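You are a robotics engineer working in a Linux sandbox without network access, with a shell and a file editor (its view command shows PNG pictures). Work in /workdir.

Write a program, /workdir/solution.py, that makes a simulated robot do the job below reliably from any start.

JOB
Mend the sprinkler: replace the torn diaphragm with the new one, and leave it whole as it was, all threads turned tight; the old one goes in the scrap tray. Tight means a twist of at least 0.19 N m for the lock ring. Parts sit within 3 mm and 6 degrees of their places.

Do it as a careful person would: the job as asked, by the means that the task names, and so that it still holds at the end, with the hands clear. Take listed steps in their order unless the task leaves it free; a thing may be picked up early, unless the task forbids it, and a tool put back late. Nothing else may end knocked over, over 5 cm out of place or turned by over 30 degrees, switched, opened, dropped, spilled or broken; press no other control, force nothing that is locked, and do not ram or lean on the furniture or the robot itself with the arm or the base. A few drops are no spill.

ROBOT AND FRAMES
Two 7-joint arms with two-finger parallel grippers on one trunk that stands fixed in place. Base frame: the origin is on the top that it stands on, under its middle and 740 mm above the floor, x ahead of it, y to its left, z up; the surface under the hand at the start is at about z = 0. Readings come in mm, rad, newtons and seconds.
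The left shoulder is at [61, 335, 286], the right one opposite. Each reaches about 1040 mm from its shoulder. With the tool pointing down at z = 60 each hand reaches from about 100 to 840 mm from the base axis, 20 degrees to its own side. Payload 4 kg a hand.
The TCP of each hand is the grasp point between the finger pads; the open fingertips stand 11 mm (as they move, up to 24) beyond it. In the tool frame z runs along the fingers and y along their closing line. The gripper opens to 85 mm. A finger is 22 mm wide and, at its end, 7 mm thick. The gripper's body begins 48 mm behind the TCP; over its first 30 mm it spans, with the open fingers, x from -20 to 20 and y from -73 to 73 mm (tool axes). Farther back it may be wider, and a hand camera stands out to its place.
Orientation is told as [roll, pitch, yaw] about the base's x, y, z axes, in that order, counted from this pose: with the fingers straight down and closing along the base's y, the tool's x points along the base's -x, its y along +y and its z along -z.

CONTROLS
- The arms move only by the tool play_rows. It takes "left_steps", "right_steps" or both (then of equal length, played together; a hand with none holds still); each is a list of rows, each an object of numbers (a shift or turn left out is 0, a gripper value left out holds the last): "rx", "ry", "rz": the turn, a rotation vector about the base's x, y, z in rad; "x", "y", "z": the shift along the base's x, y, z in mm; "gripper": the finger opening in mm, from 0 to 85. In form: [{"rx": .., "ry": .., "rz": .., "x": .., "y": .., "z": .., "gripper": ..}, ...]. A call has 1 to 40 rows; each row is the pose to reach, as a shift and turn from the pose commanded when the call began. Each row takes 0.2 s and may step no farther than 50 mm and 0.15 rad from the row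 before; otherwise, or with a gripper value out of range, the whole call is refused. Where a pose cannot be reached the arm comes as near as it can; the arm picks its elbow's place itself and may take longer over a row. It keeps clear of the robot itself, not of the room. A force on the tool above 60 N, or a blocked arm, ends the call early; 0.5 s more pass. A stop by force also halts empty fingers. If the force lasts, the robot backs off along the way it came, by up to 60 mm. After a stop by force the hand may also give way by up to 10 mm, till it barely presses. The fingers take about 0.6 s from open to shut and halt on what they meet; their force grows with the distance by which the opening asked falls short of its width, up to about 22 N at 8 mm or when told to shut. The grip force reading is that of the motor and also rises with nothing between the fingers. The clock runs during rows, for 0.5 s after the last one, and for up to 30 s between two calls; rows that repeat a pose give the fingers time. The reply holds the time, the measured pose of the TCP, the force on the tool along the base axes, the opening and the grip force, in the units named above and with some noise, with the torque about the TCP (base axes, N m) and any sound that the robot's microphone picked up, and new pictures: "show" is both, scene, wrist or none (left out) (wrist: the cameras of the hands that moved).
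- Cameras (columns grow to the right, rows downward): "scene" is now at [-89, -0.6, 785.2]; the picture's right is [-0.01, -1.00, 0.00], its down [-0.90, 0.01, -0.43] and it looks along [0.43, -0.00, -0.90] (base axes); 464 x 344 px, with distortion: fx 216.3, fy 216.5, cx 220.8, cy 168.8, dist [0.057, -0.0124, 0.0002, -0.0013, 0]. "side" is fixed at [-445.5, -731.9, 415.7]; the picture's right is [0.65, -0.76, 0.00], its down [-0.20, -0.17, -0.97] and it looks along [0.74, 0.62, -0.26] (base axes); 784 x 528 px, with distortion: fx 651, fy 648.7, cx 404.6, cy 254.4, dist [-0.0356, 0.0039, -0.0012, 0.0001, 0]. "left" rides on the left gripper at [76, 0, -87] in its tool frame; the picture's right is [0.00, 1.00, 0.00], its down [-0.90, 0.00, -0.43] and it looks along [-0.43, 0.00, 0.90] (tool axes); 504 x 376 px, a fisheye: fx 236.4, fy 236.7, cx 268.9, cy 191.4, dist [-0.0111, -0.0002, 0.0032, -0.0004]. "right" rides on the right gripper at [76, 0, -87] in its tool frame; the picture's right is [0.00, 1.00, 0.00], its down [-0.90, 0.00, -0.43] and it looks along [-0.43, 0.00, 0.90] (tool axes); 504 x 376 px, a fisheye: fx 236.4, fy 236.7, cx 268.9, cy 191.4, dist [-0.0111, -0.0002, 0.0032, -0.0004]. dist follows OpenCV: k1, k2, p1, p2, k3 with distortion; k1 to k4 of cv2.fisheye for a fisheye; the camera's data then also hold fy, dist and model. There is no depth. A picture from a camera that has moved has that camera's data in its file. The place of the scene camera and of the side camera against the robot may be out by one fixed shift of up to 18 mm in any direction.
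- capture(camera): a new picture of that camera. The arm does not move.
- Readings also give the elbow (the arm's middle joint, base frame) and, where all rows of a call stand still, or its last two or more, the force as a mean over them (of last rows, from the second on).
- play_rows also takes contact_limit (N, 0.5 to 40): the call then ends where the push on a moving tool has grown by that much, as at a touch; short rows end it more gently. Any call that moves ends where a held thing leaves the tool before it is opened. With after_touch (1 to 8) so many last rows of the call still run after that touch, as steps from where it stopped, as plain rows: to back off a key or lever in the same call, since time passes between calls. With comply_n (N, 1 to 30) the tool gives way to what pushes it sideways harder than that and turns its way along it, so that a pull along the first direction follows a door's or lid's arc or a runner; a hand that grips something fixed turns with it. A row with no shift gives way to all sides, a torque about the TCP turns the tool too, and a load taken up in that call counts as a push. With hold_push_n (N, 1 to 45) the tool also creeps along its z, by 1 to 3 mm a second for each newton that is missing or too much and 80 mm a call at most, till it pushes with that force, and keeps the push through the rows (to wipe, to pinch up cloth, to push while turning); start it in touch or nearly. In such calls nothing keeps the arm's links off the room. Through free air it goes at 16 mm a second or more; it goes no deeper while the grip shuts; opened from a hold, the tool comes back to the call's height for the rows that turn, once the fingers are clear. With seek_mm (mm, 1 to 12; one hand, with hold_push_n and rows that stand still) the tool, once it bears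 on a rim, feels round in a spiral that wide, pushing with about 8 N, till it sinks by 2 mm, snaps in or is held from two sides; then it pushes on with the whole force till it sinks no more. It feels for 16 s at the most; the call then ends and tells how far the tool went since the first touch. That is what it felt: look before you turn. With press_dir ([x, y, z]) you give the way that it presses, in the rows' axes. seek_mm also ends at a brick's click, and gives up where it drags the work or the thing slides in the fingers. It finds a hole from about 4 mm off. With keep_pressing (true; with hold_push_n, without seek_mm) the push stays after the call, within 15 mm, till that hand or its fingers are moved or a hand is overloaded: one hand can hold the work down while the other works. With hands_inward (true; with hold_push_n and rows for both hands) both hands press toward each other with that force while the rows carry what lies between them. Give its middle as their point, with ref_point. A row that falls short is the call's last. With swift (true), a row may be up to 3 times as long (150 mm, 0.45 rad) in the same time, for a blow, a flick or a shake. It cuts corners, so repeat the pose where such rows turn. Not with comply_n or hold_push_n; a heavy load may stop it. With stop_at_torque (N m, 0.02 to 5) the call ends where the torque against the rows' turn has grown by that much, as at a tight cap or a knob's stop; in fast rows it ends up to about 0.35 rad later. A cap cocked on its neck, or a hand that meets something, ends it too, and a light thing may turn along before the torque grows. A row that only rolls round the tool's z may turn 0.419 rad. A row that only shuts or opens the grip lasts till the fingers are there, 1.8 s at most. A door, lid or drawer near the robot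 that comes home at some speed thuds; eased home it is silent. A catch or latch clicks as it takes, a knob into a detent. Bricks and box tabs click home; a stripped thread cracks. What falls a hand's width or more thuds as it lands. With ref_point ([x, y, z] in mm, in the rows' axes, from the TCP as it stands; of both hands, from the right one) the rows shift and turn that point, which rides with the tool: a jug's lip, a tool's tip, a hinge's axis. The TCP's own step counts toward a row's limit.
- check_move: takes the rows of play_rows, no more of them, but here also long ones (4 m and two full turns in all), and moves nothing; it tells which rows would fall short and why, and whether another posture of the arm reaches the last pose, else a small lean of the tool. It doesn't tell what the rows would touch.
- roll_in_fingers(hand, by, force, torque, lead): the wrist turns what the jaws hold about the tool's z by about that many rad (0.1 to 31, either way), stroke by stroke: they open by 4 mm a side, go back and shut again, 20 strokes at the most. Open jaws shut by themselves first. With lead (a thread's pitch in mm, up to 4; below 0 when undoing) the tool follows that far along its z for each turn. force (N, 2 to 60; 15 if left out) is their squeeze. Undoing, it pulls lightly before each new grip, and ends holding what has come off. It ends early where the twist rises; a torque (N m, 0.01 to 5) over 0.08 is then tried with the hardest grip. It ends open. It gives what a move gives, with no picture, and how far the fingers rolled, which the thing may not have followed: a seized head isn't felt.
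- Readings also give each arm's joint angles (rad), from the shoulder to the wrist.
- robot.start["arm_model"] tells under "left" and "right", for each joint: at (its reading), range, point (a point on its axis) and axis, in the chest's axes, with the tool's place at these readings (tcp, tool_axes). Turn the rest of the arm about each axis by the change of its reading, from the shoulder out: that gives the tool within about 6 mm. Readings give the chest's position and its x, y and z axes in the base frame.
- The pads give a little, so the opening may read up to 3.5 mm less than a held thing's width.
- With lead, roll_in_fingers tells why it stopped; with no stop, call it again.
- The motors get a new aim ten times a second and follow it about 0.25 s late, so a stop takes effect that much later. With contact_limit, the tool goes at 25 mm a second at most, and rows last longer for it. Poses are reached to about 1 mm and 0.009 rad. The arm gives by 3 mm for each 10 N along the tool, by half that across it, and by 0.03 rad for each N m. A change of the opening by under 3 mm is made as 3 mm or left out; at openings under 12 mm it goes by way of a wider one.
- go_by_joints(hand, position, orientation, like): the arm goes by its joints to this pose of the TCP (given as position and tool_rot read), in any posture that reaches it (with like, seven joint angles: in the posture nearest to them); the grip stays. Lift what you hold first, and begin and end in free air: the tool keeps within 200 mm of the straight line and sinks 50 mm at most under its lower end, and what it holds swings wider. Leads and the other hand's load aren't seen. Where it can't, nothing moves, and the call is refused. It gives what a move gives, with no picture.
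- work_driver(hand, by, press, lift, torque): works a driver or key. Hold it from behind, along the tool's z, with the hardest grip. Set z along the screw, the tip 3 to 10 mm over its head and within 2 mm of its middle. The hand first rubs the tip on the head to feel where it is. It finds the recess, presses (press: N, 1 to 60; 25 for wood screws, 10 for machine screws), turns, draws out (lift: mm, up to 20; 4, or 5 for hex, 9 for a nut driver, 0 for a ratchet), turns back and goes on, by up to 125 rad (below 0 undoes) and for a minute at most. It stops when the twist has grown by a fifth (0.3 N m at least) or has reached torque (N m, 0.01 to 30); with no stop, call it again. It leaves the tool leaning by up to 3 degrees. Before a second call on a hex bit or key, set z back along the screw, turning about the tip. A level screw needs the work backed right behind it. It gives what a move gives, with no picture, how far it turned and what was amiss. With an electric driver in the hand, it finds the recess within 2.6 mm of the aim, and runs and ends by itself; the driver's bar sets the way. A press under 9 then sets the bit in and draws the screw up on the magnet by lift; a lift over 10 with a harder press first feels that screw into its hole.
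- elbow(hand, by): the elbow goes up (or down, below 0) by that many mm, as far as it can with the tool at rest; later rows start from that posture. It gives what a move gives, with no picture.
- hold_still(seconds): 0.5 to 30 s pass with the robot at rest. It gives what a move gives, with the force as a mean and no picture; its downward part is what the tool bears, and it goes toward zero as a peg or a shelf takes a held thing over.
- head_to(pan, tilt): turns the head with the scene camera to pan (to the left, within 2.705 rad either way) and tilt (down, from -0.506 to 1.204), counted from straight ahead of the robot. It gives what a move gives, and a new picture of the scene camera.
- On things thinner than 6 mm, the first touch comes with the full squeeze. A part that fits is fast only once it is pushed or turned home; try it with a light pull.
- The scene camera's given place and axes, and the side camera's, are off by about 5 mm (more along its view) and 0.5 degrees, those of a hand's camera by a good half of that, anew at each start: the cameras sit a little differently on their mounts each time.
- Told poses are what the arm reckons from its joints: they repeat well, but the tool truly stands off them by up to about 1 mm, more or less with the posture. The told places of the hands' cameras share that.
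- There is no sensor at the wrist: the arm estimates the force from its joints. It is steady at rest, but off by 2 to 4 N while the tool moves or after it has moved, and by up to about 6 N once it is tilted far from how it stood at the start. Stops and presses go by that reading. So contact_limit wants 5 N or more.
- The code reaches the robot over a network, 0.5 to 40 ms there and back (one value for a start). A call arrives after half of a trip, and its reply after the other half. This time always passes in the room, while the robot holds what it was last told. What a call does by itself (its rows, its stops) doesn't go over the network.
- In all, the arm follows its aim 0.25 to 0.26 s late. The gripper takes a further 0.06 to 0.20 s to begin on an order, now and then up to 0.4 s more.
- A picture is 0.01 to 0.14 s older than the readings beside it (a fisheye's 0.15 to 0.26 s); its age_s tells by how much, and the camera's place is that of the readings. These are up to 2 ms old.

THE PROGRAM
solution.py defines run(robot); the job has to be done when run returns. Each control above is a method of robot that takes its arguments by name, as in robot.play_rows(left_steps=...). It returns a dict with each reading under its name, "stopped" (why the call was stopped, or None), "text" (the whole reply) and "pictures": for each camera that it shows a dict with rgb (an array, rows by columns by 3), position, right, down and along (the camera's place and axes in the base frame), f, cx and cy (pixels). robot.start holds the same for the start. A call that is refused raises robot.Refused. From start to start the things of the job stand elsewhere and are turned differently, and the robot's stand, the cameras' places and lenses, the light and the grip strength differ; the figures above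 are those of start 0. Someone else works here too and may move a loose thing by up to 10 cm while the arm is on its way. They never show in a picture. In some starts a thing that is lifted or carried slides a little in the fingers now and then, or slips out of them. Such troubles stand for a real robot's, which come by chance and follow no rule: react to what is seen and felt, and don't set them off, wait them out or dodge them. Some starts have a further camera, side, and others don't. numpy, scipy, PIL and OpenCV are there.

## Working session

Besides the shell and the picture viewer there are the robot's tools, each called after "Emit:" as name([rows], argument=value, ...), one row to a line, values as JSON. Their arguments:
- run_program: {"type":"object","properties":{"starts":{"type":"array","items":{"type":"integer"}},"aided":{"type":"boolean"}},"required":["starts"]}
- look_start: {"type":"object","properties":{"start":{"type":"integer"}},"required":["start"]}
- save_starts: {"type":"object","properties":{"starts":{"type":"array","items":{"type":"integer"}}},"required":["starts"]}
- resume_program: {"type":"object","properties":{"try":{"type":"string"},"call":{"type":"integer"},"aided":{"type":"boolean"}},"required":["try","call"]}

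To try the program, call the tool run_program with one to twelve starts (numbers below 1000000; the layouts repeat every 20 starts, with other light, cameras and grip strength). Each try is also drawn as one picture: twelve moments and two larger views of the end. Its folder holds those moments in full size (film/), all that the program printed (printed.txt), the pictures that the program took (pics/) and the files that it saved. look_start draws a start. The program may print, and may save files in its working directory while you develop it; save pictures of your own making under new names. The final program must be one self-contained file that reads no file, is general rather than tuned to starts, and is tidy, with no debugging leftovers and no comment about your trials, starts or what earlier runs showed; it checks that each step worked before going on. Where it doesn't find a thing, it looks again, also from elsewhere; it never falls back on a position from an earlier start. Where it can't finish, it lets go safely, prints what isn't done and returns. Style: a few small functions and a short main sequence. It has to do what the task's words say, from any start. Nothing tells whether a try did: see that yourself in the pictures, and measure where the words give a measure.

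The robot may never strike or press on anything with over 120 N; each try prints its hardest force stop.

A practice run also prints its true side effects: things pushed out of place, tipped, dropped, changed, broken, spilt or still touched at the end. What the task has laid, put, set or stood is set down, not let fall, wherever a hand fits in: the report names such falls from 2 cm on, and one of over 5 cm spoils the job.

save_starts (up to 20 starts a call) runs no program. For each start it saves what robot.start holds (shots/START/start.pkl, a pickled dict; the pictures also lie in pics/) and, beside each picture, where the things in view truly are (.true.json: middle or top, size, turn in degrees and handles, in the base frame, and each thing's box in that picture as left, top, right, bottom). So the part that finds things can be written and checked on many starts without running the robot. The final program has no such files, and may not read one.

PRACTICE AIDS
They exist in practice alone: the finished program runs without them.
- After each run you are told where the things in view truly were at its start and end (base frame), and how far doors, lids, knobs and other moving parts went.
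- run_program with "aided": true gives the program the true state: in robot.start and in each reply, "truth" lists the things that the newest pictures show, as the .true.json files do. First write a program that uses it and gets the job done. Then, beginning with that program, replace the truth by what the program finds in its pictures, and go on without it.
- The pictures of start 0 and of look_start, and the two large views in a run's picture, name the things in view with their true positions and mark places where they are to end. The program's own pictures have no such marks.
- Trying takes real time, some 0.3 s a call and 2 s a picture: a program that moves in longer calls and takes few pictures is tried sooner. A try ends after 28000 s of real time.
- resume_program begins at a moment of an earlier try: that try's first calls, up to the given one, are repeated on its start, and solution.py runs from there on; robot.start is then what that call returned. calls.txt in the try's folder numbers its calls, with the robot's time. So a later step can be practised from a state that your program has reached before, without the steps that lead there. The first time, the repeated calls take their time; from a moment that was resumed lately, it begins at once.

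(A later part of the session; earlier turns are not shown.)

```bash
cd /workdir && wc -l src/final.py src/final_v1.py src/dev.py && sed -n 1,330p src/final.py
```

```text
  869 src/final.py
  810 src/final_v1.py
  113 src/dev.py
 1792 total
"""Mends the sprinkler valve: opens it, scraps the torn diaphragm, fits the new one and screws it shut.

A pose is the tool's (x, y, z, yaw, lean, roll) in the base frame, in mm and rad. A place is the middle of a foot.
Things are found by drawing their shapes into a camera's view and sliding the drawing over the picture.
"""
from contextlib import suppress
from dataclasses import dataclass
from itertools import islice, takewhile

import cv2
import numpy as np
from scipy.spatial.transform import Rotation

TRAVEL, PARK = 165.0, 400.0  # heights of the tool for carrying, and for passing over everything
LOOK = 70.0                  # height of the tool over a thing's middle for a close look
RISE = 3.0 / (2 * np.pi)     # of the lock ring on its thread, mm per rad
THREAD = 8.0                 # height of that thread
SEEN = 0.35                  # the least score of a match where a thing is expected
LEAN = 0.35                  # of the hand, to reach a part where there is no room above it
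TIGHT = 0.5                  # twist to which the lock ring is turned, N m


class Unfinished(Exception):
    """The job cannot go on."""


class Blocked(Unfinished):
    """There is no room for a planned move, so nothing has moved."""


class Lost(Exception):
    """A part is not where it was thought to be."""


# ---------------------------------------------------------------- geometry

def turned(yaw, pitch=0.0, roll=0.0):
    return Rotation.from_euler('xyz', [roll, pitch, yaw]).as_matrix()


def tool_axes(pose):
    return turned(*pose[3:]) @ np.diag([-1.0, 1.0, -1.0])


def over(at, z, yaw, lean=0.0):
    return np.array([at[0], at[1], z, yaw, lean, 0.0])


def backed(pose, distance):
    return np.r_[pose[:3] - distance * tool_axes(pose)[:, 2], pose[3:]]


def raised(pose, z=TRAVEL):
    """The pose drawn back to a height, where it leans no more than a little."""
    pose = np.r_[pose[:4], np.clip(pose[4], -LEAN, LEAN), pose[5]]
    return backed(pose, (z - pose[2]) / np.cos(pose[4]))


def apart(a, b):
    return np.hypot(a[0] - b[0], a[1] - b[1])


def in_valve(at):
    return at[2] > 40


def pivot(start, end, angle):
    """The point of the bench about which a turn by an angle takes start to end."""
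    turn = turned(angle)[:2, :2]
    return np.r_[np.linalg.solve(np.eye(2) - turn, end[:2] - turn @ start[:2]), 0]


def block(*spans, step=np.inf):
    """Points that fill a box, its corners included."""
    lines = [np.unique(np.linspace(low, high, int(np.ceil((high - low) / step - 1e-9).clip(1)) + 1))
             for low, high in spans]
    return np.stack(np.meshgrid(*lines), -1).reshape(-1, 3)


def places(step, near):
    """Places on the bench, the nearest first."""
    return sorted(block((0, 640), (-480, 480), (0, 0), step=step), key=lambda at: apart(at, near))


def box(centre, half, yaw=0.0, pitch=0.0):
    return np.array(centre, float), np.array(half, float), turned(yaw, pitch)


def gap(points, boxes):
    return np.min([np.linalg.norm(np.maximum(np.abs((points - centre) @ axes) - half, 0), axis=-1)
                   for centre, half, axes in boxes], 0)


def clearance(poses, opening, boxes):
    """For each pose, how far the fingers, the gripper and its camera stay from the boxes."""
    w = opening / 2
    hand = np.vstack([block(*spans, step=24) for spans in (
        ((-11, 11), (-w - 9, w + 9), (-10, 24)), ((-16, 16), (-w - 30, w + 30), (-35, -12)),
        ((-20, 20), (-73, 73), (-93, -45)), ((-38, 38), (-38, 38), (-190, -95)), ((-57, -38), (-18, 18), (-115, -78)),
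        ((60, 98), (-20, 20), (-115, -76)), ((38, 85), (-50, 50), (-172, -125)), ((-36, 36), (-36, 36), (-350, -210)))])
    return gap(np.array([hand @ tool_axes(pose).T + pose[:3] for pose in poses]), boxes).min(1)


# ---------------------------------------------------------------- shapes

def drum(radius, low, high):
    angles = np.linspace(0, 2 * np.pi, 36, endpoint=False)
    return np.vstack([np.c_[radius * np.cos(angles), radius * np.sin(angles), np.full(36, z)] for z in (low, high)])


def pipe(radius, start, end):
    return drum(radius, start, end)[:, ::-1] + [0, 0, 33]


def panel(left, right, low, high):
    return np.array([(across, 0.577 * z - 97, z) for across in (left, right) for z in (low, high)])


def diaphragm(rubber, stem):
    return [(drum(22, 0, 3), rubber), (drum(6, 3, 15), stem), (drum(4, 15, 22), stem)]


# What things look like: coloured convex solids, drawn in this order.
GREY, BLACK, WHITE = (150, 150, 145), (25, 25, 30), (220, 220, 215)
GREEN, RED, WOOD = (35, 95, 55), (185, 55, 45), (185, 160, 110)
RING = [(drum(29.5, 0, 20), (45, 45, 50)), (drum(19, 20, 20), BLACK)]
BONNET = [(drum(22, 0, 4), GREEN), (np.vstack([drum(18, 4, 31), drum(13, 35, 35)]), GREEN), (drum(5, 37, 37), WHITE)]
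SPRING = [(drum(10, 0, 0), (130,) * 3), (drum(7, 0, 16), (145,) * 3), (drum(7, 16, 16), (165,) * 3),
          (drum(4, 16.1, 16.1), (60,) * 3)]
COILS = [(block((0, 0), (-10, 10), (-2, 18)) + [7, 0, 0], (135,) * 3), (block((0, 0), (-7, 7), (0, 16)), (115,) * 3)] + \
        [(block((-4, -4), (-5, 5), (z, z + 1.6)), (165,) * 3) for z in np.arange(0.8, 15, 3.2)]
NEW, TORN = diaphragm(BLACK, (35, 100, 185)), diaphragm((115, 110, 100), (165, 130, 60))
CAP = [(drum(30, 50, 70), BLACK), (drum(18, 70, 91), GREEN), (drum(5, 98, 98), WHITE)]
RING_ON_VALVE = [RING[0], (drum(18, 20, 33), GREEN), (drum(5, 40, 40), WHITE)]
VALVE = [(block((-160, 160), (-50, 50), (0, 12)), WOOD), (pipe(14, -155, 152), WHITE),
         (pipe(16, -58, 88), GREEN), (drum(14, 45, 78) + [70, 0, 0], BLACK)] + CAP
TRAY = [(block((-65, 65), (-50, 50), (0, 22)), RED)]
LEAFLET = [(panel(*edges), colour) for colour, *panels in (
    ((205, 205, 200), (-210, 210, 0, 265)), ((115, 115, 115), (-195, 46, 238, 257), (50, 178, 108, 124)),
    ((145, 160, 145), (-95, 195, 128, 158), (-185, -110, 15, 80)),
    ((113, 108, 77), (-190, -110, 168, 192), (-85, 35, 52, 84), (54, 192, 40, 82)),
    ((50, 60, 60), (-66, -38, 168, 186), (132, 156, 168, 188), (-30, -6, 216, 234), (168, 194, 214, 236),
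     (-128, -104, 104, 122), (-168, -132, 54, 80))) for edges in panels]

# What the hand has to keep clear of.
ROBOT_BULK = [box((-13, 0, 103), (87, 25, 13)), box((0, 0, 45), (48, 48, 45)), box((60, 330, 200), (60, 60, 200)),
              box((60, -330, 200), (60, 60, 200)), box((-77, 0, 432), (20, 20, 327), pitch=-0.24)]
VALVE_BULK = [box((0, 0, 6), (160, 50, 6)), box((0, 0, 25), (170, 24, 25)), box((0, 0, 49), (30, 30, 49)),
              box((85, 0, 50), (18, 18, 50))]
TRAY_BULK = [box((63 * side, 0, 11), (2, 50, 11)) for side in (-1, 1)] + \
            [box((0, 48 * side, 11), (65, 2, 11)) for side in (-1, 1)]
LEAFLET_BULK = [box((0, -21, 133), (4, 210, 153), np.pi / 2, 0.523), box((0, 40, 65), (210, 60, 65))]


@dataclass(eq=False)
class Thing:
    name: str
    solids: list
    bulk: list
    sure: float  # the least score of a match that comes from a search
    at: np.ndarray = None
    yaw: float = 0.0

    def boxes(self):
        axes = turned(self.yaw)
        return [(self.at + axes @ centre, half, axes @ own) for centre, half, own in self.bulk]


class Rest:
    """A way for a part to lie: upright, or at a tilt toward +x with its waist over its place.

    It is gripped across width, with the tool at hold over the ground, and matched at the given grains.
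    """

    def __init__(self, solids, width, hold=None, tilt=0.0, waist=0.0, grains=(1.2,)):
        solids = [((points - [0, 0, waist]) @ turned(0, tilt).T, colour) for points, colour in solids]
        low = min(points[:, 2].min() for points, _ in solids)
        self.solids = [(points - [0, 0, low], colour) for points, colour in solids]
        self.width, self.hold, self.tilt, self.grains = width, hold or 28 - width / 11, tilt, grains
        self.headings = np.arange(24) * np.pi / 12 if 0 < tilt < np.pi else [0.0]

    def match(self, picture, at, span, heading):
        eye = (picture['position'] - at) @ turned(heading)
        solids = sorted(self.solids, key=lambda solid: -np.linalg.norm(solid[0].mean(0) - eye) * (0 < self.tilt < np.pi))
        ground, scores = {4: RED, 12: WOOD}.get(at[2], GREY), []
        for grain in self.grains:
            score, at, _ = match(picture, solids, at, 4 if scores else span, grain, heading, ground)
            scores.append(score)
        return np.mean(scores), at, heading, self


class Part(Thing):
    """A round part whose foot sits at seat in the valve. Its first rest is the upright one."""

    def __init__(self, name, seat, *rests):
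        self.radius, _, self.height = np.vstack([points for points, _ in rests[0].solids]).max(0)
        bulk = box((0, 0, self.height / 2), (self.radius, self.radius, self.height / 2))
        super().__init__(name, rests[0].solids, [bulk], 0.68)
        self.seat, self.rests, self.rest, self.heading = seat, rests, rests[0], 0.0

    def opening(self, at):
        return self.rest.width + (12 if in_valve(at) else 24)

    def along(self, yaw):
        """How well a hand at a yaw lines up with the way that the part has fallen, from -1 to 1."""
        return np.cos(yaw - self.heading) if self.rest.tilt < np.pi else -1.0

    def righting(self, yaw):
        """The lean at which a hand that gripped the fallen part at a yaw has turned it farthest toward upright."""
        return self.along(yaw) ** 2 * (-0.75 if self.along(yaw) > 0 else 0.95)

    def match(self, picture, at, span):
        """Score, place, heading and rest of the best fit near a place; of like fits, the one that is expected."""
        if in_valve(at):
            solids, ground = (RING_ON_VALVE, GREY) if self.name == 'lock ring' else (self.solids, GREEN)
            return *match(picture, solids, at, span, ground=ground), self.rests[0]
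        return max((rest.match(picture, at, span, heading) for rest in self.rests for heading in rest.headings),
                   key=lambda found: found[0] + 0.02 * (found[3] is self.rest) * (1 + np.cos(found[2] - self.heading)))


# ---------------------------------------------------------------- vision

def project(picture, points):
    x, y, z = ((points - picture['position']) @ np.array(picture[axis]) for axis in ('right', 'down', 'along'))
    k = picture['dist']
    if picture['model'] == 'fisheye':
        radius = np.hypot(x, y) + 1e-9
        angle = np.arctan2(radius, z)
        scale = angle * np.polyval([*k[::-1], 1], angle ** 2) / radius
    else:
        z = np.maximum(z, 1)
        scale = np.polyval([k[4], k[1], k[0], 1], np.minimum((x * x + y * y) / z ** 2, 3)) / z
    return np.float32(picture['cx'] + picture['f'] * x * scale), np.float32(picture['cy'] + picture['fy'] * y * scale)


def from_above(picture, centre, cells, grain):
    """The picture laid out on the level plane through centre, at grain mm a pixel."""
    steps = np.arange(-cells, cells + 1) * grain
    u, v = project(picture, np.stack(np.meshgrid(steps, steps, 0), -1)[:, :, 0] + centre)
    return np.float32(cv2.remap(picture['rgb'], u, v, cv2.INTER_LINEAR, borderMode=cv2.BORDER_REPLICATE))


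def edges(image):
    contrasts = image @ np.float32([[0.33, 0.8, -0.3], [0.33, -0.8, -0.3], [0.33, 0.0, 0.6]])
    return cv2.GaussianBlur(contrasts, (0, 0), 1.2) - cv2.GaussianBlur(contrasts, (0, 0), 4)


def drawing(eye, solids, at, grain, yaw, ground):
    """The solids as seen from eye, laid out like from_above: the plane's height, the drawing's edges and its mask."""
    corners = [points @ turned(yaw).T + at for points, _ in solids]
    level = np.vstack(corners)[:, 2].mean()
    outlines = [(eye + (points - eye) * (level - eye[2]) / (points[:, 2:] - eye[2]) - at)[:, :2] / grain
                for points in corners]
    half = int(np.abs(np.vstack(outlines)).max()) + 10
    canvas = np.full((8 * half + 4, 8 * half + 4, 4), (*ground, 0), np.uint8)
    for outline, (_, colour) in zip(outlines, solids):
        cv2.fillConvexPoly(canvas, cv2.convexHull(np.int32((outline + half) * 64 + 24.5)), (*colour, 255), shift=4)
    canvas = np.float32(cv2.resize(canvas, (2 * half + 1,) * 2, interpolation=cv2.INTER_AREA))
    return level, edges(canvas[..., :3]), cv2.dilate(canvas[..., 3], np.ones((13, 13))) / 255


def match(picture, solids, at, span, grain=1.2, yaw=0.0, ground=GREY):
    """Score (1 at best), place and yaw of the best fit of the solids within span of a place."""
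    level, template, mask = drawing(np.array(picture['position']), solids, at, grain, yaw, ground)
    reach = int(span / grain) + 2
    view = edges(from_above(picture, np.r_[at[:2], level], len(mask) // 2 + reach, grain))
    strength = np.sum(template ** 2 * mask[..., None])
    overlap = cv2.matchTemplate(view, template * mask[..., None], cv2.TM_CCORR)
    energy = cv2.matchTemplate((view ** 2).sum(2), mask, cv2.TM_CCORR)
    _, score, _, (i, j) = cv2.minMaxLoc((overlap / np.sqrt(strength * (energy + 0.1 * strength)))[1:-1, 1:-1])
    shift = [np.clip((c - a) / (2 * (2 * b - a - c) + 1e-9), -1, 1)
             for a, b, c in (overlap[j + 1, i:i + 3], overlap[j:j + 3, i + 1])]
    return score, at + np.r_[(np.array([i, j]) + 1 + shift - reach) * grain, 0], yaw


def ranked(matches):
    return sorted(matches, key=lambda found: -found[0])


def search(picture, solids, yaws, grain):
    """The best fit anywhere on the bench."""
    def refined(score, at, yaw):
        for step in (0.08, 0.03):
            score, at, yaw = ranked(match(picture, solids, at, 30, grain, yaw + k * step) for k in (-1, 0, 1))[0]
        return score, at, yaw
    rough = ranked(match(picture, solids, at, 85, grain, yaw)
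                   for at in block((20, 660), (-400, 400), (0, 0), step=160) for yaw in yaws)
    return ranked(refined(*found) for found in rough[:10])[0]


# ---------------------------------------------------------------- an arm

class Arm:
    def __init__(self, robot, side):
        self.robot, self.side, self.reply = robot, side, robot.start
        self.model = {key: np.array(value) for key, value in robot.start['arm_model'][side].items()}
        self.shoulder = self.model['point'][0]
        self.pose = np.r_[self.read('position'), self.read('tool_rot')[::-1]]
        self.squint, self.drift = np.zeros((2, 3))  # how far off its camera sees: in the hand's axes, in the base's

    def read(self, name):
        return np.array(self.reply[f'{self.side}_{name}'])

    def bearing(self, at):
        return np.arctan2(at[1] - self.shoulder[1], at[0] - self.shoulder[0])

    def reaches(self, at, spare=0):
        """Whether the wrist gets above a place, or to where a pose needs it."""
        return 265 + spare < apart(backed(at, 310) if len(at) > 3 else at, self.shoulder) < 710 - spare

    def allows(self, pose):
        angles, (low, high) = self.joints(pose), self.model['range'].T
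        return self.reaches(pose) and np.all((low + 0.15 < angles) & (angles < high - 0.15))

    def yaws(self, at):
        """The turns that the wrist allows over a place."""
        return self.bearing(at) + np.pi + 0.3 * self.model['axis'][0][2] + np.linspace(-2.4, 2.4, 33)

    def joints(self, pose):
        """Joint angles for a pose, with the elbow up and the wrist not wound round."""
        model, sense = self.model, self.model['axis'][0][2]
        bearing, free = self.bearing(pose), [0, 1, 3, 4, 5, 6]
        angles = np.array([sense * bearing, 0.6, -0.4, 1.7, 0.0, 0.85, sense * (pose[3] - bearing - np.pi)])
        step = np.ones(6)
        for _ in takewhile(lambda _: np.abs(step).max() > 1e-3, range(40)):
            turn, shift, axes, points = np.eye(3), np.array(self.robot.start['chest position']), [], []
            for axis, point, angle in zip(model['axis'], model['point'], angles - model['at']):
                axes.append(turn @ axis)
                points.append(turn @ point + shift)
                turn = turn @ Rotation.from_rotvec(axis * angle).as_matrix()
```

```bash
cd /workdir && sed -n 330,900p src/final.py
```

```text
                turn = turn @ Rotation.from_rotvec(axis * angle).as_matrix()
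                shift = points[-1] - turn @ point
            tcp = turn @ model['tcp'] + shift
            miss = np.r_[(pose[:3] - tcp) / 300,
                         Rotation.from_matrix(tool_axes(pose) @ model['tool_axes'] @ turn.T).as_rotvec()]
            slopes = np.c_[np.cross(axes, tcp - points) / 300, axes].T[:, free]
            step = np.linalg.solve(slopes.T @ slopes + 1e-4 * np.eye(6), slopes.T @ miss)
            angles[free] += step * min(1, 0.4 / (np.abs(step).max() + 1e-9))
        return angles

    def follow(self, reply, pose):
        """Notes where a call left the tool, and returns whether it was stopped on its way to pose."""
        self.reply, stopped = reply, reply['stopped']
        if stopped:
            halfway = (self.pose[3] + pose[3]) / 2
            yaw = halfway + np.angle(np.exp(1j * (self.read('tool_rot')[2] - halfway)))
            pose = np.r_[self.read('position'), yaw, self.read('tool_rot')[1::-1]]
        self.pose = np.array(pose, float)
        if stopped and 'left the tool' in stopped:
            raise Lost
        return bool(stopped)

    def move(self, pose, step=45.0, **options):
        change = pose - self.pose
        if abs(change[3]) > 3:
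            return self.move(self.pose + change / 2, step, **options) or self.move(pose, step, **options)
        count = int(max(np.linalg.norm(change[:3]) / step, np.linalg.norm(change[3:]) / 0.14)) + 1
        rows = []
        for share in np.arange(1, count + 1) / count:
            twist = Rotation.from_matrix(tool_axes(self.pose + share * change) @ tool_axes(self.pose).T).as_rotvec()
            rows.append(dict(zip(('x', 'y', 'z', 'rx', 'ry', 'rz'), np.r_[share * change[:3], twist].tolist())))
        return self.follow(self.robot.play_rows(**{f'{self.side}_steps': rows}, **options), pose)

    def go(self, pose, step=45.0):
        """A move through free air, which has to arrive."""
        stopped, miss = self.move(pose, step), np.linalg.norm(self.read('position') - pose[:3])
        if stopped or miss > 10:
            raise Unfinished(f'the {self.side} arm did not get through')
        if miss > 1.2:
            self.pose[:3] = self.read('position')

    def go_by_joints(self, pose):
        orientation = [0.0, float(pose[4]), float(np.angle(np.exp(1j * pose[3])))]
        if self.follow(self.robot.go_by_joints(hand=self.side, position=pose[:3].tolist(), orientation=orientation,
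                                               like=self.joints(pose).tolist()), pose):
            raise Unfinished(f'the {self.side} arm did not get through')

    def park(self):
        at = 330, np.copysign(600, self.shoulder[1])
        self.go_by_joints(over(at, PARK, self.bearing(at) + np.pi))

    def grip(self, opening):
        self.follow(self.robot.play_rows(**{f'{self.side}_steps': [{'gripper': float(opening)}] * 2}), self.pose)

    def clasp(self, part):
        self.grip(0)
        if self.read('width') < 8 or not part.rest.tilt and abs(self.read('width') - part.rest.width) > 4:
            raise Lost

    def picture(self):
        self.robot.hold_still(seconds=0.5)  # pictures lag behind the readings
        picture = dict(self.robot.capture(camera=self.side)['pictures'][self.side])
        picture['position'] = picture['position'] - turned(*self.pose[3:]) @ self.squint - self.drift
        return picture


# ---------------------------------------------------------------- the bench: what stands where, and the ways between

class Bench:
    def __init__(self, robot):
        self.robot = robot
        self.arms = [Arm(robot, 'left'), Arm(robot, 'right')]  # the first one works on the valve
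        self.busy = None                                       # the arm that is not parked
        self.held = None                                       # the part in its hand
        self.yaw = np.pi                                       # of the hand at the valve
        self.overview, self.head_error = None, np.zeros(3)
        self.valve = Thing('valve', VALVE, VALVE_BULK, 0.6)
        self.tray = Thing('scrap tray', TRAY, TRAY_BULK, 0.5)
        self.leaflet = Thing('leaflet', LEAFLET, LEAFLET_BULK, 0.55)
        side, top = np.pi / 2, np.pi
        self.ring = Part('lock ring', 58, Rest(RING, 60, 22), Rest(RING + [(drum(27, 0, 0), BLACK)], 60, None, side, 10),
                         Rest([(drum(29.5, 0, 20), BLACK), (drum(18, 15, 15), (115,) * 3)], 60, None, top))
        self.bonnet = Part('bonnet', 61, Rest(BONNET, 36, 35), Rest(BONNET, 36, None, 1.72, 20),
                           Rest(BONNET[:2] + [(drum(9, 0, 0), BLACK)], 44, 35, top))
        self.spring = Part('spring', 73, Rest(SPRING, 14, 27), Rest(COILS, 14, None, side, 8, (2.0, 0.35)))
        self.torn = Part('torn diaphragm', 58, Rest(TORN, 12, 29.5), Rest(TORN, 44, None, 2.37, 1.5))
        self.new = Part('new diaphragm', 58, Rest(NEW, 12, 29.5), Rest(NEW, 44, None, 2.37, 1.5))
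        self.parts = [self.ring, self.bonnet, self.spring, self.torn, self.new]

    def placed(self):
        return [thing for thing in (self.valve, self.tray, self.leaflet, *self.parts) if thing.at is not None]

    def boxes(self, inside=None):
        """All that the hand keeps clear of, but for what it has to reach into at a place."""
        return ROBOT_BULK + [bulk for thing in self.placed() for bulk in thing.boxes()
                             if inside is None or thing is self.tray or apart(thing.at, inside) > 20]

    def seat(self, part):
        return self.valve.at + [0, 0, part.seat]

    def floor(self, at):
        """The place on the valve's board, in the tray or on the bench under a point."""
        for thing, half, z in ((self.valve, (160, 50), 12), (self.tray, (65, 50), 4)):
            if np.all(np.abs((at - thing.at) @ turned(thing.yaw))[:2] < half):
                return np.r_[at[:2], z]
        return np.r_[at[:2], 0]

    def stances(self, arm, part, at, lean=0.0):
        """An arm's poses for holding a part at a place, and the room that each has on its way in."""
        poses = [backed(over(at, at[2] + part.rest.hold - 18 + 11 * abs(lean), yaw, lean), 18) for yaw in arm.yaws(at)]
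        ways = np.linspace([backed(pose, 20) for pose in poses], [raised(pose) for pose in poses], 5)
        room = np.min([clearance(stage, part.opening(at), self.boxes(at)) for stage in (poses, *ways)], 0)
        able = arm.allows if abs(lean) > LEAN else arm.reaches
        return poses, room * [free > 3 and able(pose) and able(raised(pose)) for pose, free in zip(poses, room)]

    def stance(self, arms, part, at, leans=(0.0, 0.2, -0.2, LEAN, -LEAN)):
        """The arm and pose for holding a part at a place: the first arm and upright, as far as there is room."""
        options, liked = [], part.yaw if at is part.at and part.yaw else self.yaw
        for lean, arm in ((lean, arm) for lean in leans for arm in arms if arm.reaches(at)):
            poses, room = self.stances(arm, part, at, lean)
            best = np.argmax(np.minimum(room, 20) + 5 * np.minimum(room, 10) - 3 * np.abs(arm.yaws(at) - liked))
            options.append((room[best], arm, poses[best]))
            if room[best] > 8:
                break
        if not options or ranked(options)[0][0] < 3:
            raise Blocked(f'no room for a hand at the {part.name}')
        return ranked(options)[0][1:]

    def fallen_stance(self, arms, part):
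        """The arm and pose for gripping a fallen part so that it can be turned well toward upright."""
        options = [((lean - part.righting(pose[3])) * np.cos(pose[3] - part.heading) + min(free, 10) / 20 - 0.3 * rank,
                    arm, pose) for rank, arm in enumerate(arms) for lean in (0.0, LEAN, -LEAN)
                   for pose, free in zip(*self.stances(arm, part, part.at, lean)) if free > 3]
        if not options:
            raise Blocked(f'no room for a hand at the {part.name}')
        return ranked(options)[0][1:]

    def swing(self, arm, part, at, yaw):
        """The lowest and the highest yaw to which the upright hand can turn round a part."""
        yaws, room = arm.yaws(at), self.stances(arm, part, at)[1]
        blocked = yaws[room < 10]
        return (min(yaw, max(yaw - 1.5, yaws[0], *blocked[blocked < yaw] + 0.15)),
                max(yaw, min(yaw + 1.5, yaws[-1], *blocked[blocked > yaw] - 0.15)))

    def spots(self, part, arms):
        """Bare places for a part that the arms can use; roomy ones near the valve and well within reach first."""
        grid = np.array(places(20, self.valve.at))
        gaps = gap(grid, self.boxes()) - part.radius
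        awkward = [apart(at, self.valve.at) + 4 * max(0, 50 - free) + 2 * max(0, 120 - at[0])
                   + 120 * sum(not arm.reaches(at, 80) for arm in arms) for at, free in zip(grid, gaps)]
        offered = []
        for at in grid[[k for k in np.argsort(awkward) if gaps[k] > 20]]:
            if (all(apart(at, other) > 70 for other in offered) and self.floor(at)[2] == 0
                    and all(arm.reaches(at, 25) for arm in arms)
                    and np.abs(edges(from_above(self.overview, at + self.head_error, 8, 4))).max() < 25
                    and all(self.stances(arm, part, at)[1].max() > 20 for arm in arms)):
                offered.append(at)
                yield at

    def passable(self, arm, *stops):
        """Whether the hand can go straight from stop to stop."""
        poses = np.vstack([np.linspace(a, b, int(apart(a, b) / 25 + abs(a[3] - b[3]) / 0.2) + 4)
                           for a, b in zip(stops, stops[1:])])
        if not all(arm.reaches(pose, -10) for pose in poses):
            return False
        room = clearance(poses, arm.read('width'), self.boxes())
        return room.min() > min(20, 0.7 * room[0], 0.7 * room[-1])

    def route(self, arm, goal):
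        """The stops on the way to a pose at the height for carrying."""
        start = arm.pose
        if self.passable(arm, start, goal):
            return [goal]
        for at in sorted(places(40, goal), key=lambda at: apart(at, start) + apart(at, goal)):
            for yaw in np.clip([(start[3] + goal[3]) / 2, start[3], goal[3]], *arm.yaws(at)[[0, -1]]):
                if arm.reaches(at, 10) and self.passable(arm, start, over(at, TRAVEL, yaw), goal):
                    return [over(at, TRAVEL, yaw), goal]
        raise Blocked(f'no way through for the {arm.side} arm')

    def door(self, arm, pose):
        """A pose near the given one from which the hand can rise above everything."""
        for at in places(40, pose):
            door = over(at, TRAVEL, np.clip(pose[3], *arm.yaws(at)[[0, -1]]))
            if (280 < apart(at, arm.shoulder) < 540 and self.passable(arm, pose, door)
                    and clearance(np.linspace(door, raised(door, PARK), 6), 85, self.boxes()).min() > 30):
                return door
        raise Blocked(f'no way out for the {arm.side} arm')

    def withdraw(self):
        arm = self.busy
        if arm:
            arm.go(raised(arm.pose))
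            door = self.door(arm, arm.pose)
            arm.go(door)
            arm.go(raised(door, PARK))
            arm.park()
            self.busy = None

    def travel(self, arm, pose):
        """Takes the hand to the height for carrying, in line with a pose."""
        pose = raised(pose)
        if self.busy is not arm:
            self.withdraw()
            arm.go_by_joints(raised(self.door(arm, pose), PARK))
            self.busy = arm
        arm.go(raised(arm.pose))
        for stop in self.route(arm, pose):
            arm.go(stop)
        with suppress(self.robot.Refused):
            arm.go_by_joints(pose)  # the same posture each time makes poses repeat


# ---------------------------------------------------------------- finding things

def clear_view(bench):
    for arm in bench.arms:
        arm.go(raised(arm.pose, PARK))
    for arm in bench.arms:
        arm.park()


def survey(bench):
    """Finds with the head camera what has no place yet."""
    bench.withdraw()
    for pan, tilt in ((0.0, 1.1), (0.5, 1.0), (-0.5, 1.0), (0.0, 0.8), (0.0, 1.2)):
        bench.robot.head_to(pan=pan, tilt=tilt)
        bench.robot.hold_still(seconds=0.5)
        picture = bench.robot.capture(camera='scene')['pictures']['scene']
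        bench.overview = bench.overview or picture
        for thing, yaws, grain in ((bench.valve, np.arange(0, 6.2, 0.26), 5), (bench.tray, np.arange(0, 3.1, 0.26), 4),
                                   (bench.leaflet, np.arange(-0.8, 0.9, 0.16), 9), (bench.new, [0.0], 2.5)):
            if thing.at is None:
                facing = bench.valve.yaw if thing is bench.leaflet else 0
                score, at, yaw = search(picture, thing.solids, np.add(yaws, facing), grain)
                if score > thing.sure:
                    thing.at, thing.yaw = at - bench.head_error, yaw
        missing = [thing.name for thing in (bench.valve, bench.tray, bench.leaflet) if thing.at is None]
        if not missing:
            return
    raise Unfinished('not seen: ' + ', '.join(missing))


def centre(bench):
    """Measures the valve's axis, and with it the errors of the cameras, from three turns of the hand above it."""
    for _ in range(5):
        bench.arms.sort(key=lambda arm: [not arm.reaches(thing.at) for thing in bench.placed() if thing is not bench.leaflet])
        arm, seat = bench.arms[0], bench.seat(bench.ring)
        bench.yaw = arm.yaws(seat).mean()
        bench.yaw = bench.stance([arm], bench.ring, seat, [0.0])[1][3]
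        bench.travel(arm, over(seat, TRAVEL, bench.yaw))
        scores, seen, turns = [], [], []
        for yaw in (*bench.swing(arm, bench.ring, seat + [0, 0, 65], bench.yaw), bench.yaw):
            arm.go(over(seat, 75 + LOOK, yaw))
            score, at, _ = match(arm.picture(), CAP, bench.valve.at, 35)
            scores, seen, turns = scores + [score], seen + [*at[:2]], turns + [np.c_[np.eye(2), turned(yaw)[:2, :2]]]
        answer, misfit = np.linalg.lstsq(np.vstack(turns), seen, rcond=None)[:2]
        if min(scores) < SEEN or misfit.sum() > 9:
            continue
        shift = np.r_[answer[:2] - bench.valve.at[:2], 0]
        arm.squint, bench.head_error = arm.squint + np.r_[answer[2:], 0], bench.head_error - shift
        for thing in bench.placed():
            thing.at = thing.at + shift
        if np.linalg.norm(shift) < 2 and misfit.sum() < 2:
            return
    raise Unfinished('the valve could not be made out from close by')


def sight(arm, part, pose):
    """Notes how the part lies, from a close look in line with a pose."""
    arm.go(raised(pose, part.at[2] + part.height / 2 + LOOK))
    score, at, part.heading, part.rest = part.match(arm.picture(), part.at, 15)
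    if score < SEEN or in_valve(at) and apart(at, part.at) > 4:
        raise Lost
    if not in_valve(at):
        part.at = at


def spy(bench, arm, part):
    """The best match for a part in the clear part of a hand's view, away from the things that are accounted for."""
    picture = arm.picture()
    middle = (arm.pose[:3] + picture['position']) / 2
    others = [thing.at for thing in bench.placed() if thing is not bench.tray]
    found = [part.match(picture, bench.floor(middle + step), 25)
             for step in block((-100, 100), (-100, 100), (0, 0), step=50)]
    found = [(score, bench.floor(at), *how) for score, at, *how in found
             if apart(at, middle) < 125 and all(apart(at, other) > 25 for other in others)]
    if apart(middle, bench.valve.at) < 80:
        found.append(part.match(picture, bench.seat(part), 3))
    return ranked(found + [(0, None)])[0]


def hunt(bench, part):
    """Looks for a part from above, at ever farther places from where the hand missed it."""
    missed, part.at, bench.held = bench.busy.pose, None, None
    found = [(0, None)]
    for view in [missed, *places(120, missed)]:
        with suppress(Blocked):
            arms = sorted(bench.arms, key=lambda arm: arm is not bench.busy)
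            arm, pose = bench.stance(arms, bench.ring, np.r_[view[:2], TRAVEL - bench.ring.rest.hold], [0.0])
            bench.travel(arm, pose)
            arm.grip(85)
            found = ranked(found + [spy(bench, arm, part)])
        if found[0][0] > part.sure:
            break
    if found[0][0] < SEEN:
        raise Unfinished(f'the {part.name} is nowhere to be seen')
    _, part.at, part.heading, part.rest = found[0]


def find_things(bench):
    clear_view(bench)
    survey(bench)
    centre(bench)
    if bench.new.at is None:
        hunt(bench, bench.new)
    for part in bench.parts[:-1]:
        part.at = bench.seat(part)


# ---------------------------------------------------------------- moving parts

def approach(bench, part, arms):
    """Brings a hand over a part, by sight if it lies loose. Returns the arm and its poses for gripping.

    Where there is room, a loose part is first gripped crosswise, which centres it for the grip that carries it.
    """
    for attempt in range(5):
        if in_valve(part.at):
            part.at = bench.seat(part)
        at, heading, rest = part.at, part.heading, part.rest
        arm, pose = bench.stance(arms, part, at) if not part.rest.tilt else bench.fallen_stance(arms, part)
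        poses = [pose]
        if not part.rest.tilt and not in_valve(at) and not pose[4]:
            across = max(bench.swing(arm, part, at, pose[3]), key=lambda yaw: abs(yaw - pose[3]))
            poses.insert(0, over(pose, pose[2], across))
        bench.travel(arm, poses[0])
        arm.grip(part.opening(at))
        if not in_valve(at):
            sight(arm, part, poses[0])
        if apart(at, part.at) < 5 and part.rest is rest and (attempt > 1 or np.cos(part.heading - heading) > 0.9):
            part.heading = heading
            return arm, [pose + np.r_[part.at - at, 0, 0, 0] for pose in poses]
    raise Lost


def take(bench, part, arms):
    """Picks a part up. Returns the arm, and the lean at which its hand is to set the part down."""
    arm, (*crosswise, pose) = approach(bench, part, arms)
    first = (*crosswise, pose)[0]
    arm.go(backed(first, 40))
    if arm.move(first, step=5, contact_limit=10) and arm.pose[2] > first[2] + 4:
        raise Lost
    if crosswise:
        arm.clasp(part)
        arm.grip(part.opening(part.at))
        arm.go(pose)
    arm.clasp(part)
    part.at, bench.held = None, part
    arm.go(backed(pose, 25), step=8)
    arm.go(raised(pose))
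    return arm, pose[4] if not part.rest.tilt else part.righting(pose[3])


def lower(bench, arm, part, at, lean=0.0):
    """Carries the part to a place and lowers it till it touches. Returns how much too high it stands."""
    pose = bench.stance([arm], part, at, [lean])[1]
    bench.travel(arm, pose)
    arm.clasp(part)
    arm.go(backed(pose, 35))
    arm.move(backed(pose, -6), step=3, contact_limit=6)
    return arm.pose[2] - pose[2]


def let_go(bench, arm, part, at):
    """Opens the hand, and looks whether the part stays where it was put."""
    arm.grip(part.opening(at))
    part.at, part.yaw, bench.held = at, arm.pose[3], None
    sight(arm, part, arm.pose)


def lay_aside(bench, arm, part, arms, lean=0.0):
    for at in islice(bench.spots(part, arms), 12):
        with suppress(Blocked):
            if lower(bench, arm, part, at, lean) < (8 if not part.rest.tilt else 25):
                return let_go(bench, arm, part, at)
    raise Unfinished(f'no free place for the {part.name}')


def tray_floor(bench, arm, part):
    """The middle of the tray's floor, seen afresh with the part in the hand."""
    tray = bench.tray
    for _ in range(4):
        pose = bench.stance([arm], part, tray.at, [0.0])[1]
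        bench.travel(arm, pose)
        arm.go(raised(pose, 20 + LOOK))
        picture = arm.picture()
        score, at, yaw = ranked(match(picture, TRAY, tray.at, 110, 2.5, tray.yaw + turn)
                                for turn in np.arange(-0.6, 0.7, 0.1))[0]
        moved, tray.at, tray.yaw = apart(at, tray.at), at, yaw
        if score < SEEN:
            tray.at = None
            survey(bench)
        elif moved < 10:
            return at + [0, 0, 4]
    raise Unfinished('the scrap tray could not be made out from close by')


def bring(bench, part, goal=None):
    """Moves a part into the valve or the tray, or just out of the way. A part that is awkwardly held or will not
    go in is laid aside and taken afresh; one that is lost is looked for."""
    for _ in range(10):
        arms = sorted(bench.arms, key=lambda arm: not arm.reaches((goal or bench.valve).at))
        try:
            arm, lean = take(bench, part, arms)
            if goal and arm is arms[0] and not part.rest.tilt and not lean:
                at = tray_floor(bench, arm, part) if goal is bench.tray else bench.seat(part)
                if lower(bench, arm, part, at) < (2.5 if in_valve(at) else 8):
                    return let_go(bench, arm, part, at)
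            lay_aside(bench, arm, part, {arm, arms[0]}, lean)
        except Lost:
            hunt(bench, part)
        if not goal and not in_valve(part.at):
            return
    raise Unfinished(f'the {part.name} would not go to its place')


# ---------------------------------------------------------------- the lock ring

def span_ring(bench, z):
    """Puts the open fingers round the ring on the valve. Returns the arm and the yaws that it can turn between."""
    arm, seat = bench.arms[0], bench.seat(bench.ring)
    low, high = bench.swing(arm, bench.ring, seat, bench.yaw)
    if high - low < 0.5:
        raise Unfinished('no room to turn the lock ring')
    bench.travel(arm, over(seat, z, bench.yaw))
    arm.grip(bench.ring.opening(seat))
    arm.go(over(seat, z + 45, bench.yaw))
    if arm.move(over(seat, z, bench.yaw), step=5, contact_limit=10):
        raise Unfinished('the fingers do not go round the lock ring')
    return arm, low, high


def unscrew(bench):
    """Turns the ring stroke by stroke, till a light pull lifts it.

    The ring leads the hand round the valve's axis, which tells that axis more exactly than the camera does.
    """
    ring, valve = bench.ring, bench.valve
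    top = ring.seat + ring.rest.hold
    arm, low, high = span_ring(bench, top - THREAD)
    for z in np.arange(top - THREAD, top + 0.6 * THREAD, (high - low) * RISE):
        arm.go(over(valve.at, z, low))
        arm.clasp(ring)
        start, z = arm.read('position'), z + (high - low) * RISE
        arm.move(over(valve.at, z, high))
        shift = 0.2 * (high - low) * (pivot(start, arm.read('position'), high - low) - valve.at)
        valve.at, arm.drift = valve.at + shift, arm.drift - shift
        fast = arm.move(over(arm.pose, z + 6, high), step=2, contact_limit=8)
        if not fast:
            arm.move(over(valve.at, min(z, top), high))
        arm.grip(ring.opening(ring.at))
        if not fast:
            return
    raise Unfinished('the lock ring does not come free')


def twist_home(arm, seat, low):
    """Turns on in small steps while the twist grows. Returns whether the ring took the full twist."""
    twists = []
    while len(twists) < 25 and arm.pose[3] > low - 0.2 and max(twists, default=0) < TIGHT:
        arm.move(over(seat, arm.pose[2], arm.pose[3] - 0.02))
        twists.append(arm.read('torque')[2])
    return twists[-1] >= TIGHT or (len(twists) == 25 and np.mean(twists[-10:]) > 0.3)


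def screw_down(bench):
    """Turns the ring stroke by stroke. Returns whether it came tight at the end of its thread."""
    ring, seat = bench.ring, bench.seat(bench.ring)
    top, wound, tight = seat[2] + ring.rest.hold, 0.0, False
    arm, low, high = span_ring(bench, top)
    while not tight and wound * RISE < 1.6 * THREAD:
        arm.go(over(seat, arm.pose[2], high))
        arm.clasp(ring)
        z = top - min(THREAD, (wound + high - low) * RISE)
        if arm.move(over(seat, z, low), stop_at_torque=0.42) or wound * RISE > THREAD:
            tight = twist_home(arm, seat, low)
        wound += high - arm.pose[3]
        arm.grip(ring.opening(seat))
    return tight and wound * RISE > 0.85 * THREAD


def lock(bench):
    """Screws the ring on and looks at the result; a ring that jams or does not catch is taken off and set on anew."""
    arm = bench.arms[0]
    for _ in range(3):
        bring(bench, bench.ring, bench.valve)
        if screw_down(bench):
            arm.go(over(arm.pose, 75 + LOOK, arm.pose[3]))
            score, at, _ = match(arm.picture(), CAP, bench.valve.at, 10)
            if score > SEEN and apart(at, bench.valve.at) < 3:
                return
        unscrew(bench)
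        bring(bench, bench.ring)
    raise Unfinished('the lock ring does not come tight')


def leave(bench):
    """Sets down what is still held, and takes the hand away."""
    arm, troubles = bench.busy, (Unfinished, Lost, bench.robot.Refused)
    with suppress(*troubles):
        if bench.held:
            lay_aside(bench, arm, bench.held, [arm])
    with suppress(*troubles):
        if bench.held:
            arm.move(raised(arm.pose, bench.held.rest.hold - 3), step=4, contact_limit=6)
        if arm:
            arm.grip(min(85, arm.read('width') + 12))
        bench.withdraw()


def run(robot):
    bench = Bench(robot)
    steps = [('find the things', find_things),
             ('unscrew the lock ring', unscrew),
             ('lay the lock ring aside', bring, bench.ring),
             ('lay the bonnet aside', bring, bench.bonnet),
             ('lay the spring aside', bring, bench.spring),
             ('put the torn diaphragm in the tray', bring, bench.torn, bench.tray),
             ('fit the new diaphragm', bring, bench.new, bench.valve),
             ('fit the spring', bring, bench.spring, bench.valve),
             ('fit the bonnet', bring, bench.bonnet, bench.valve),
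             ('screw the lock ring tight', lock)]
    for done, (_, step, *things) in enumerate(steps):
        try:
            step(bench, *things)
        except (Unfinished, Lost, robot.Refused) as trouble:
            print(f'Stopped: {str(trouble) or "a part is not where it belongs"}.',
                  'Not done:', '; '.join(name for name, *_ in steps[done:]))
            break
    leave(bench)
```

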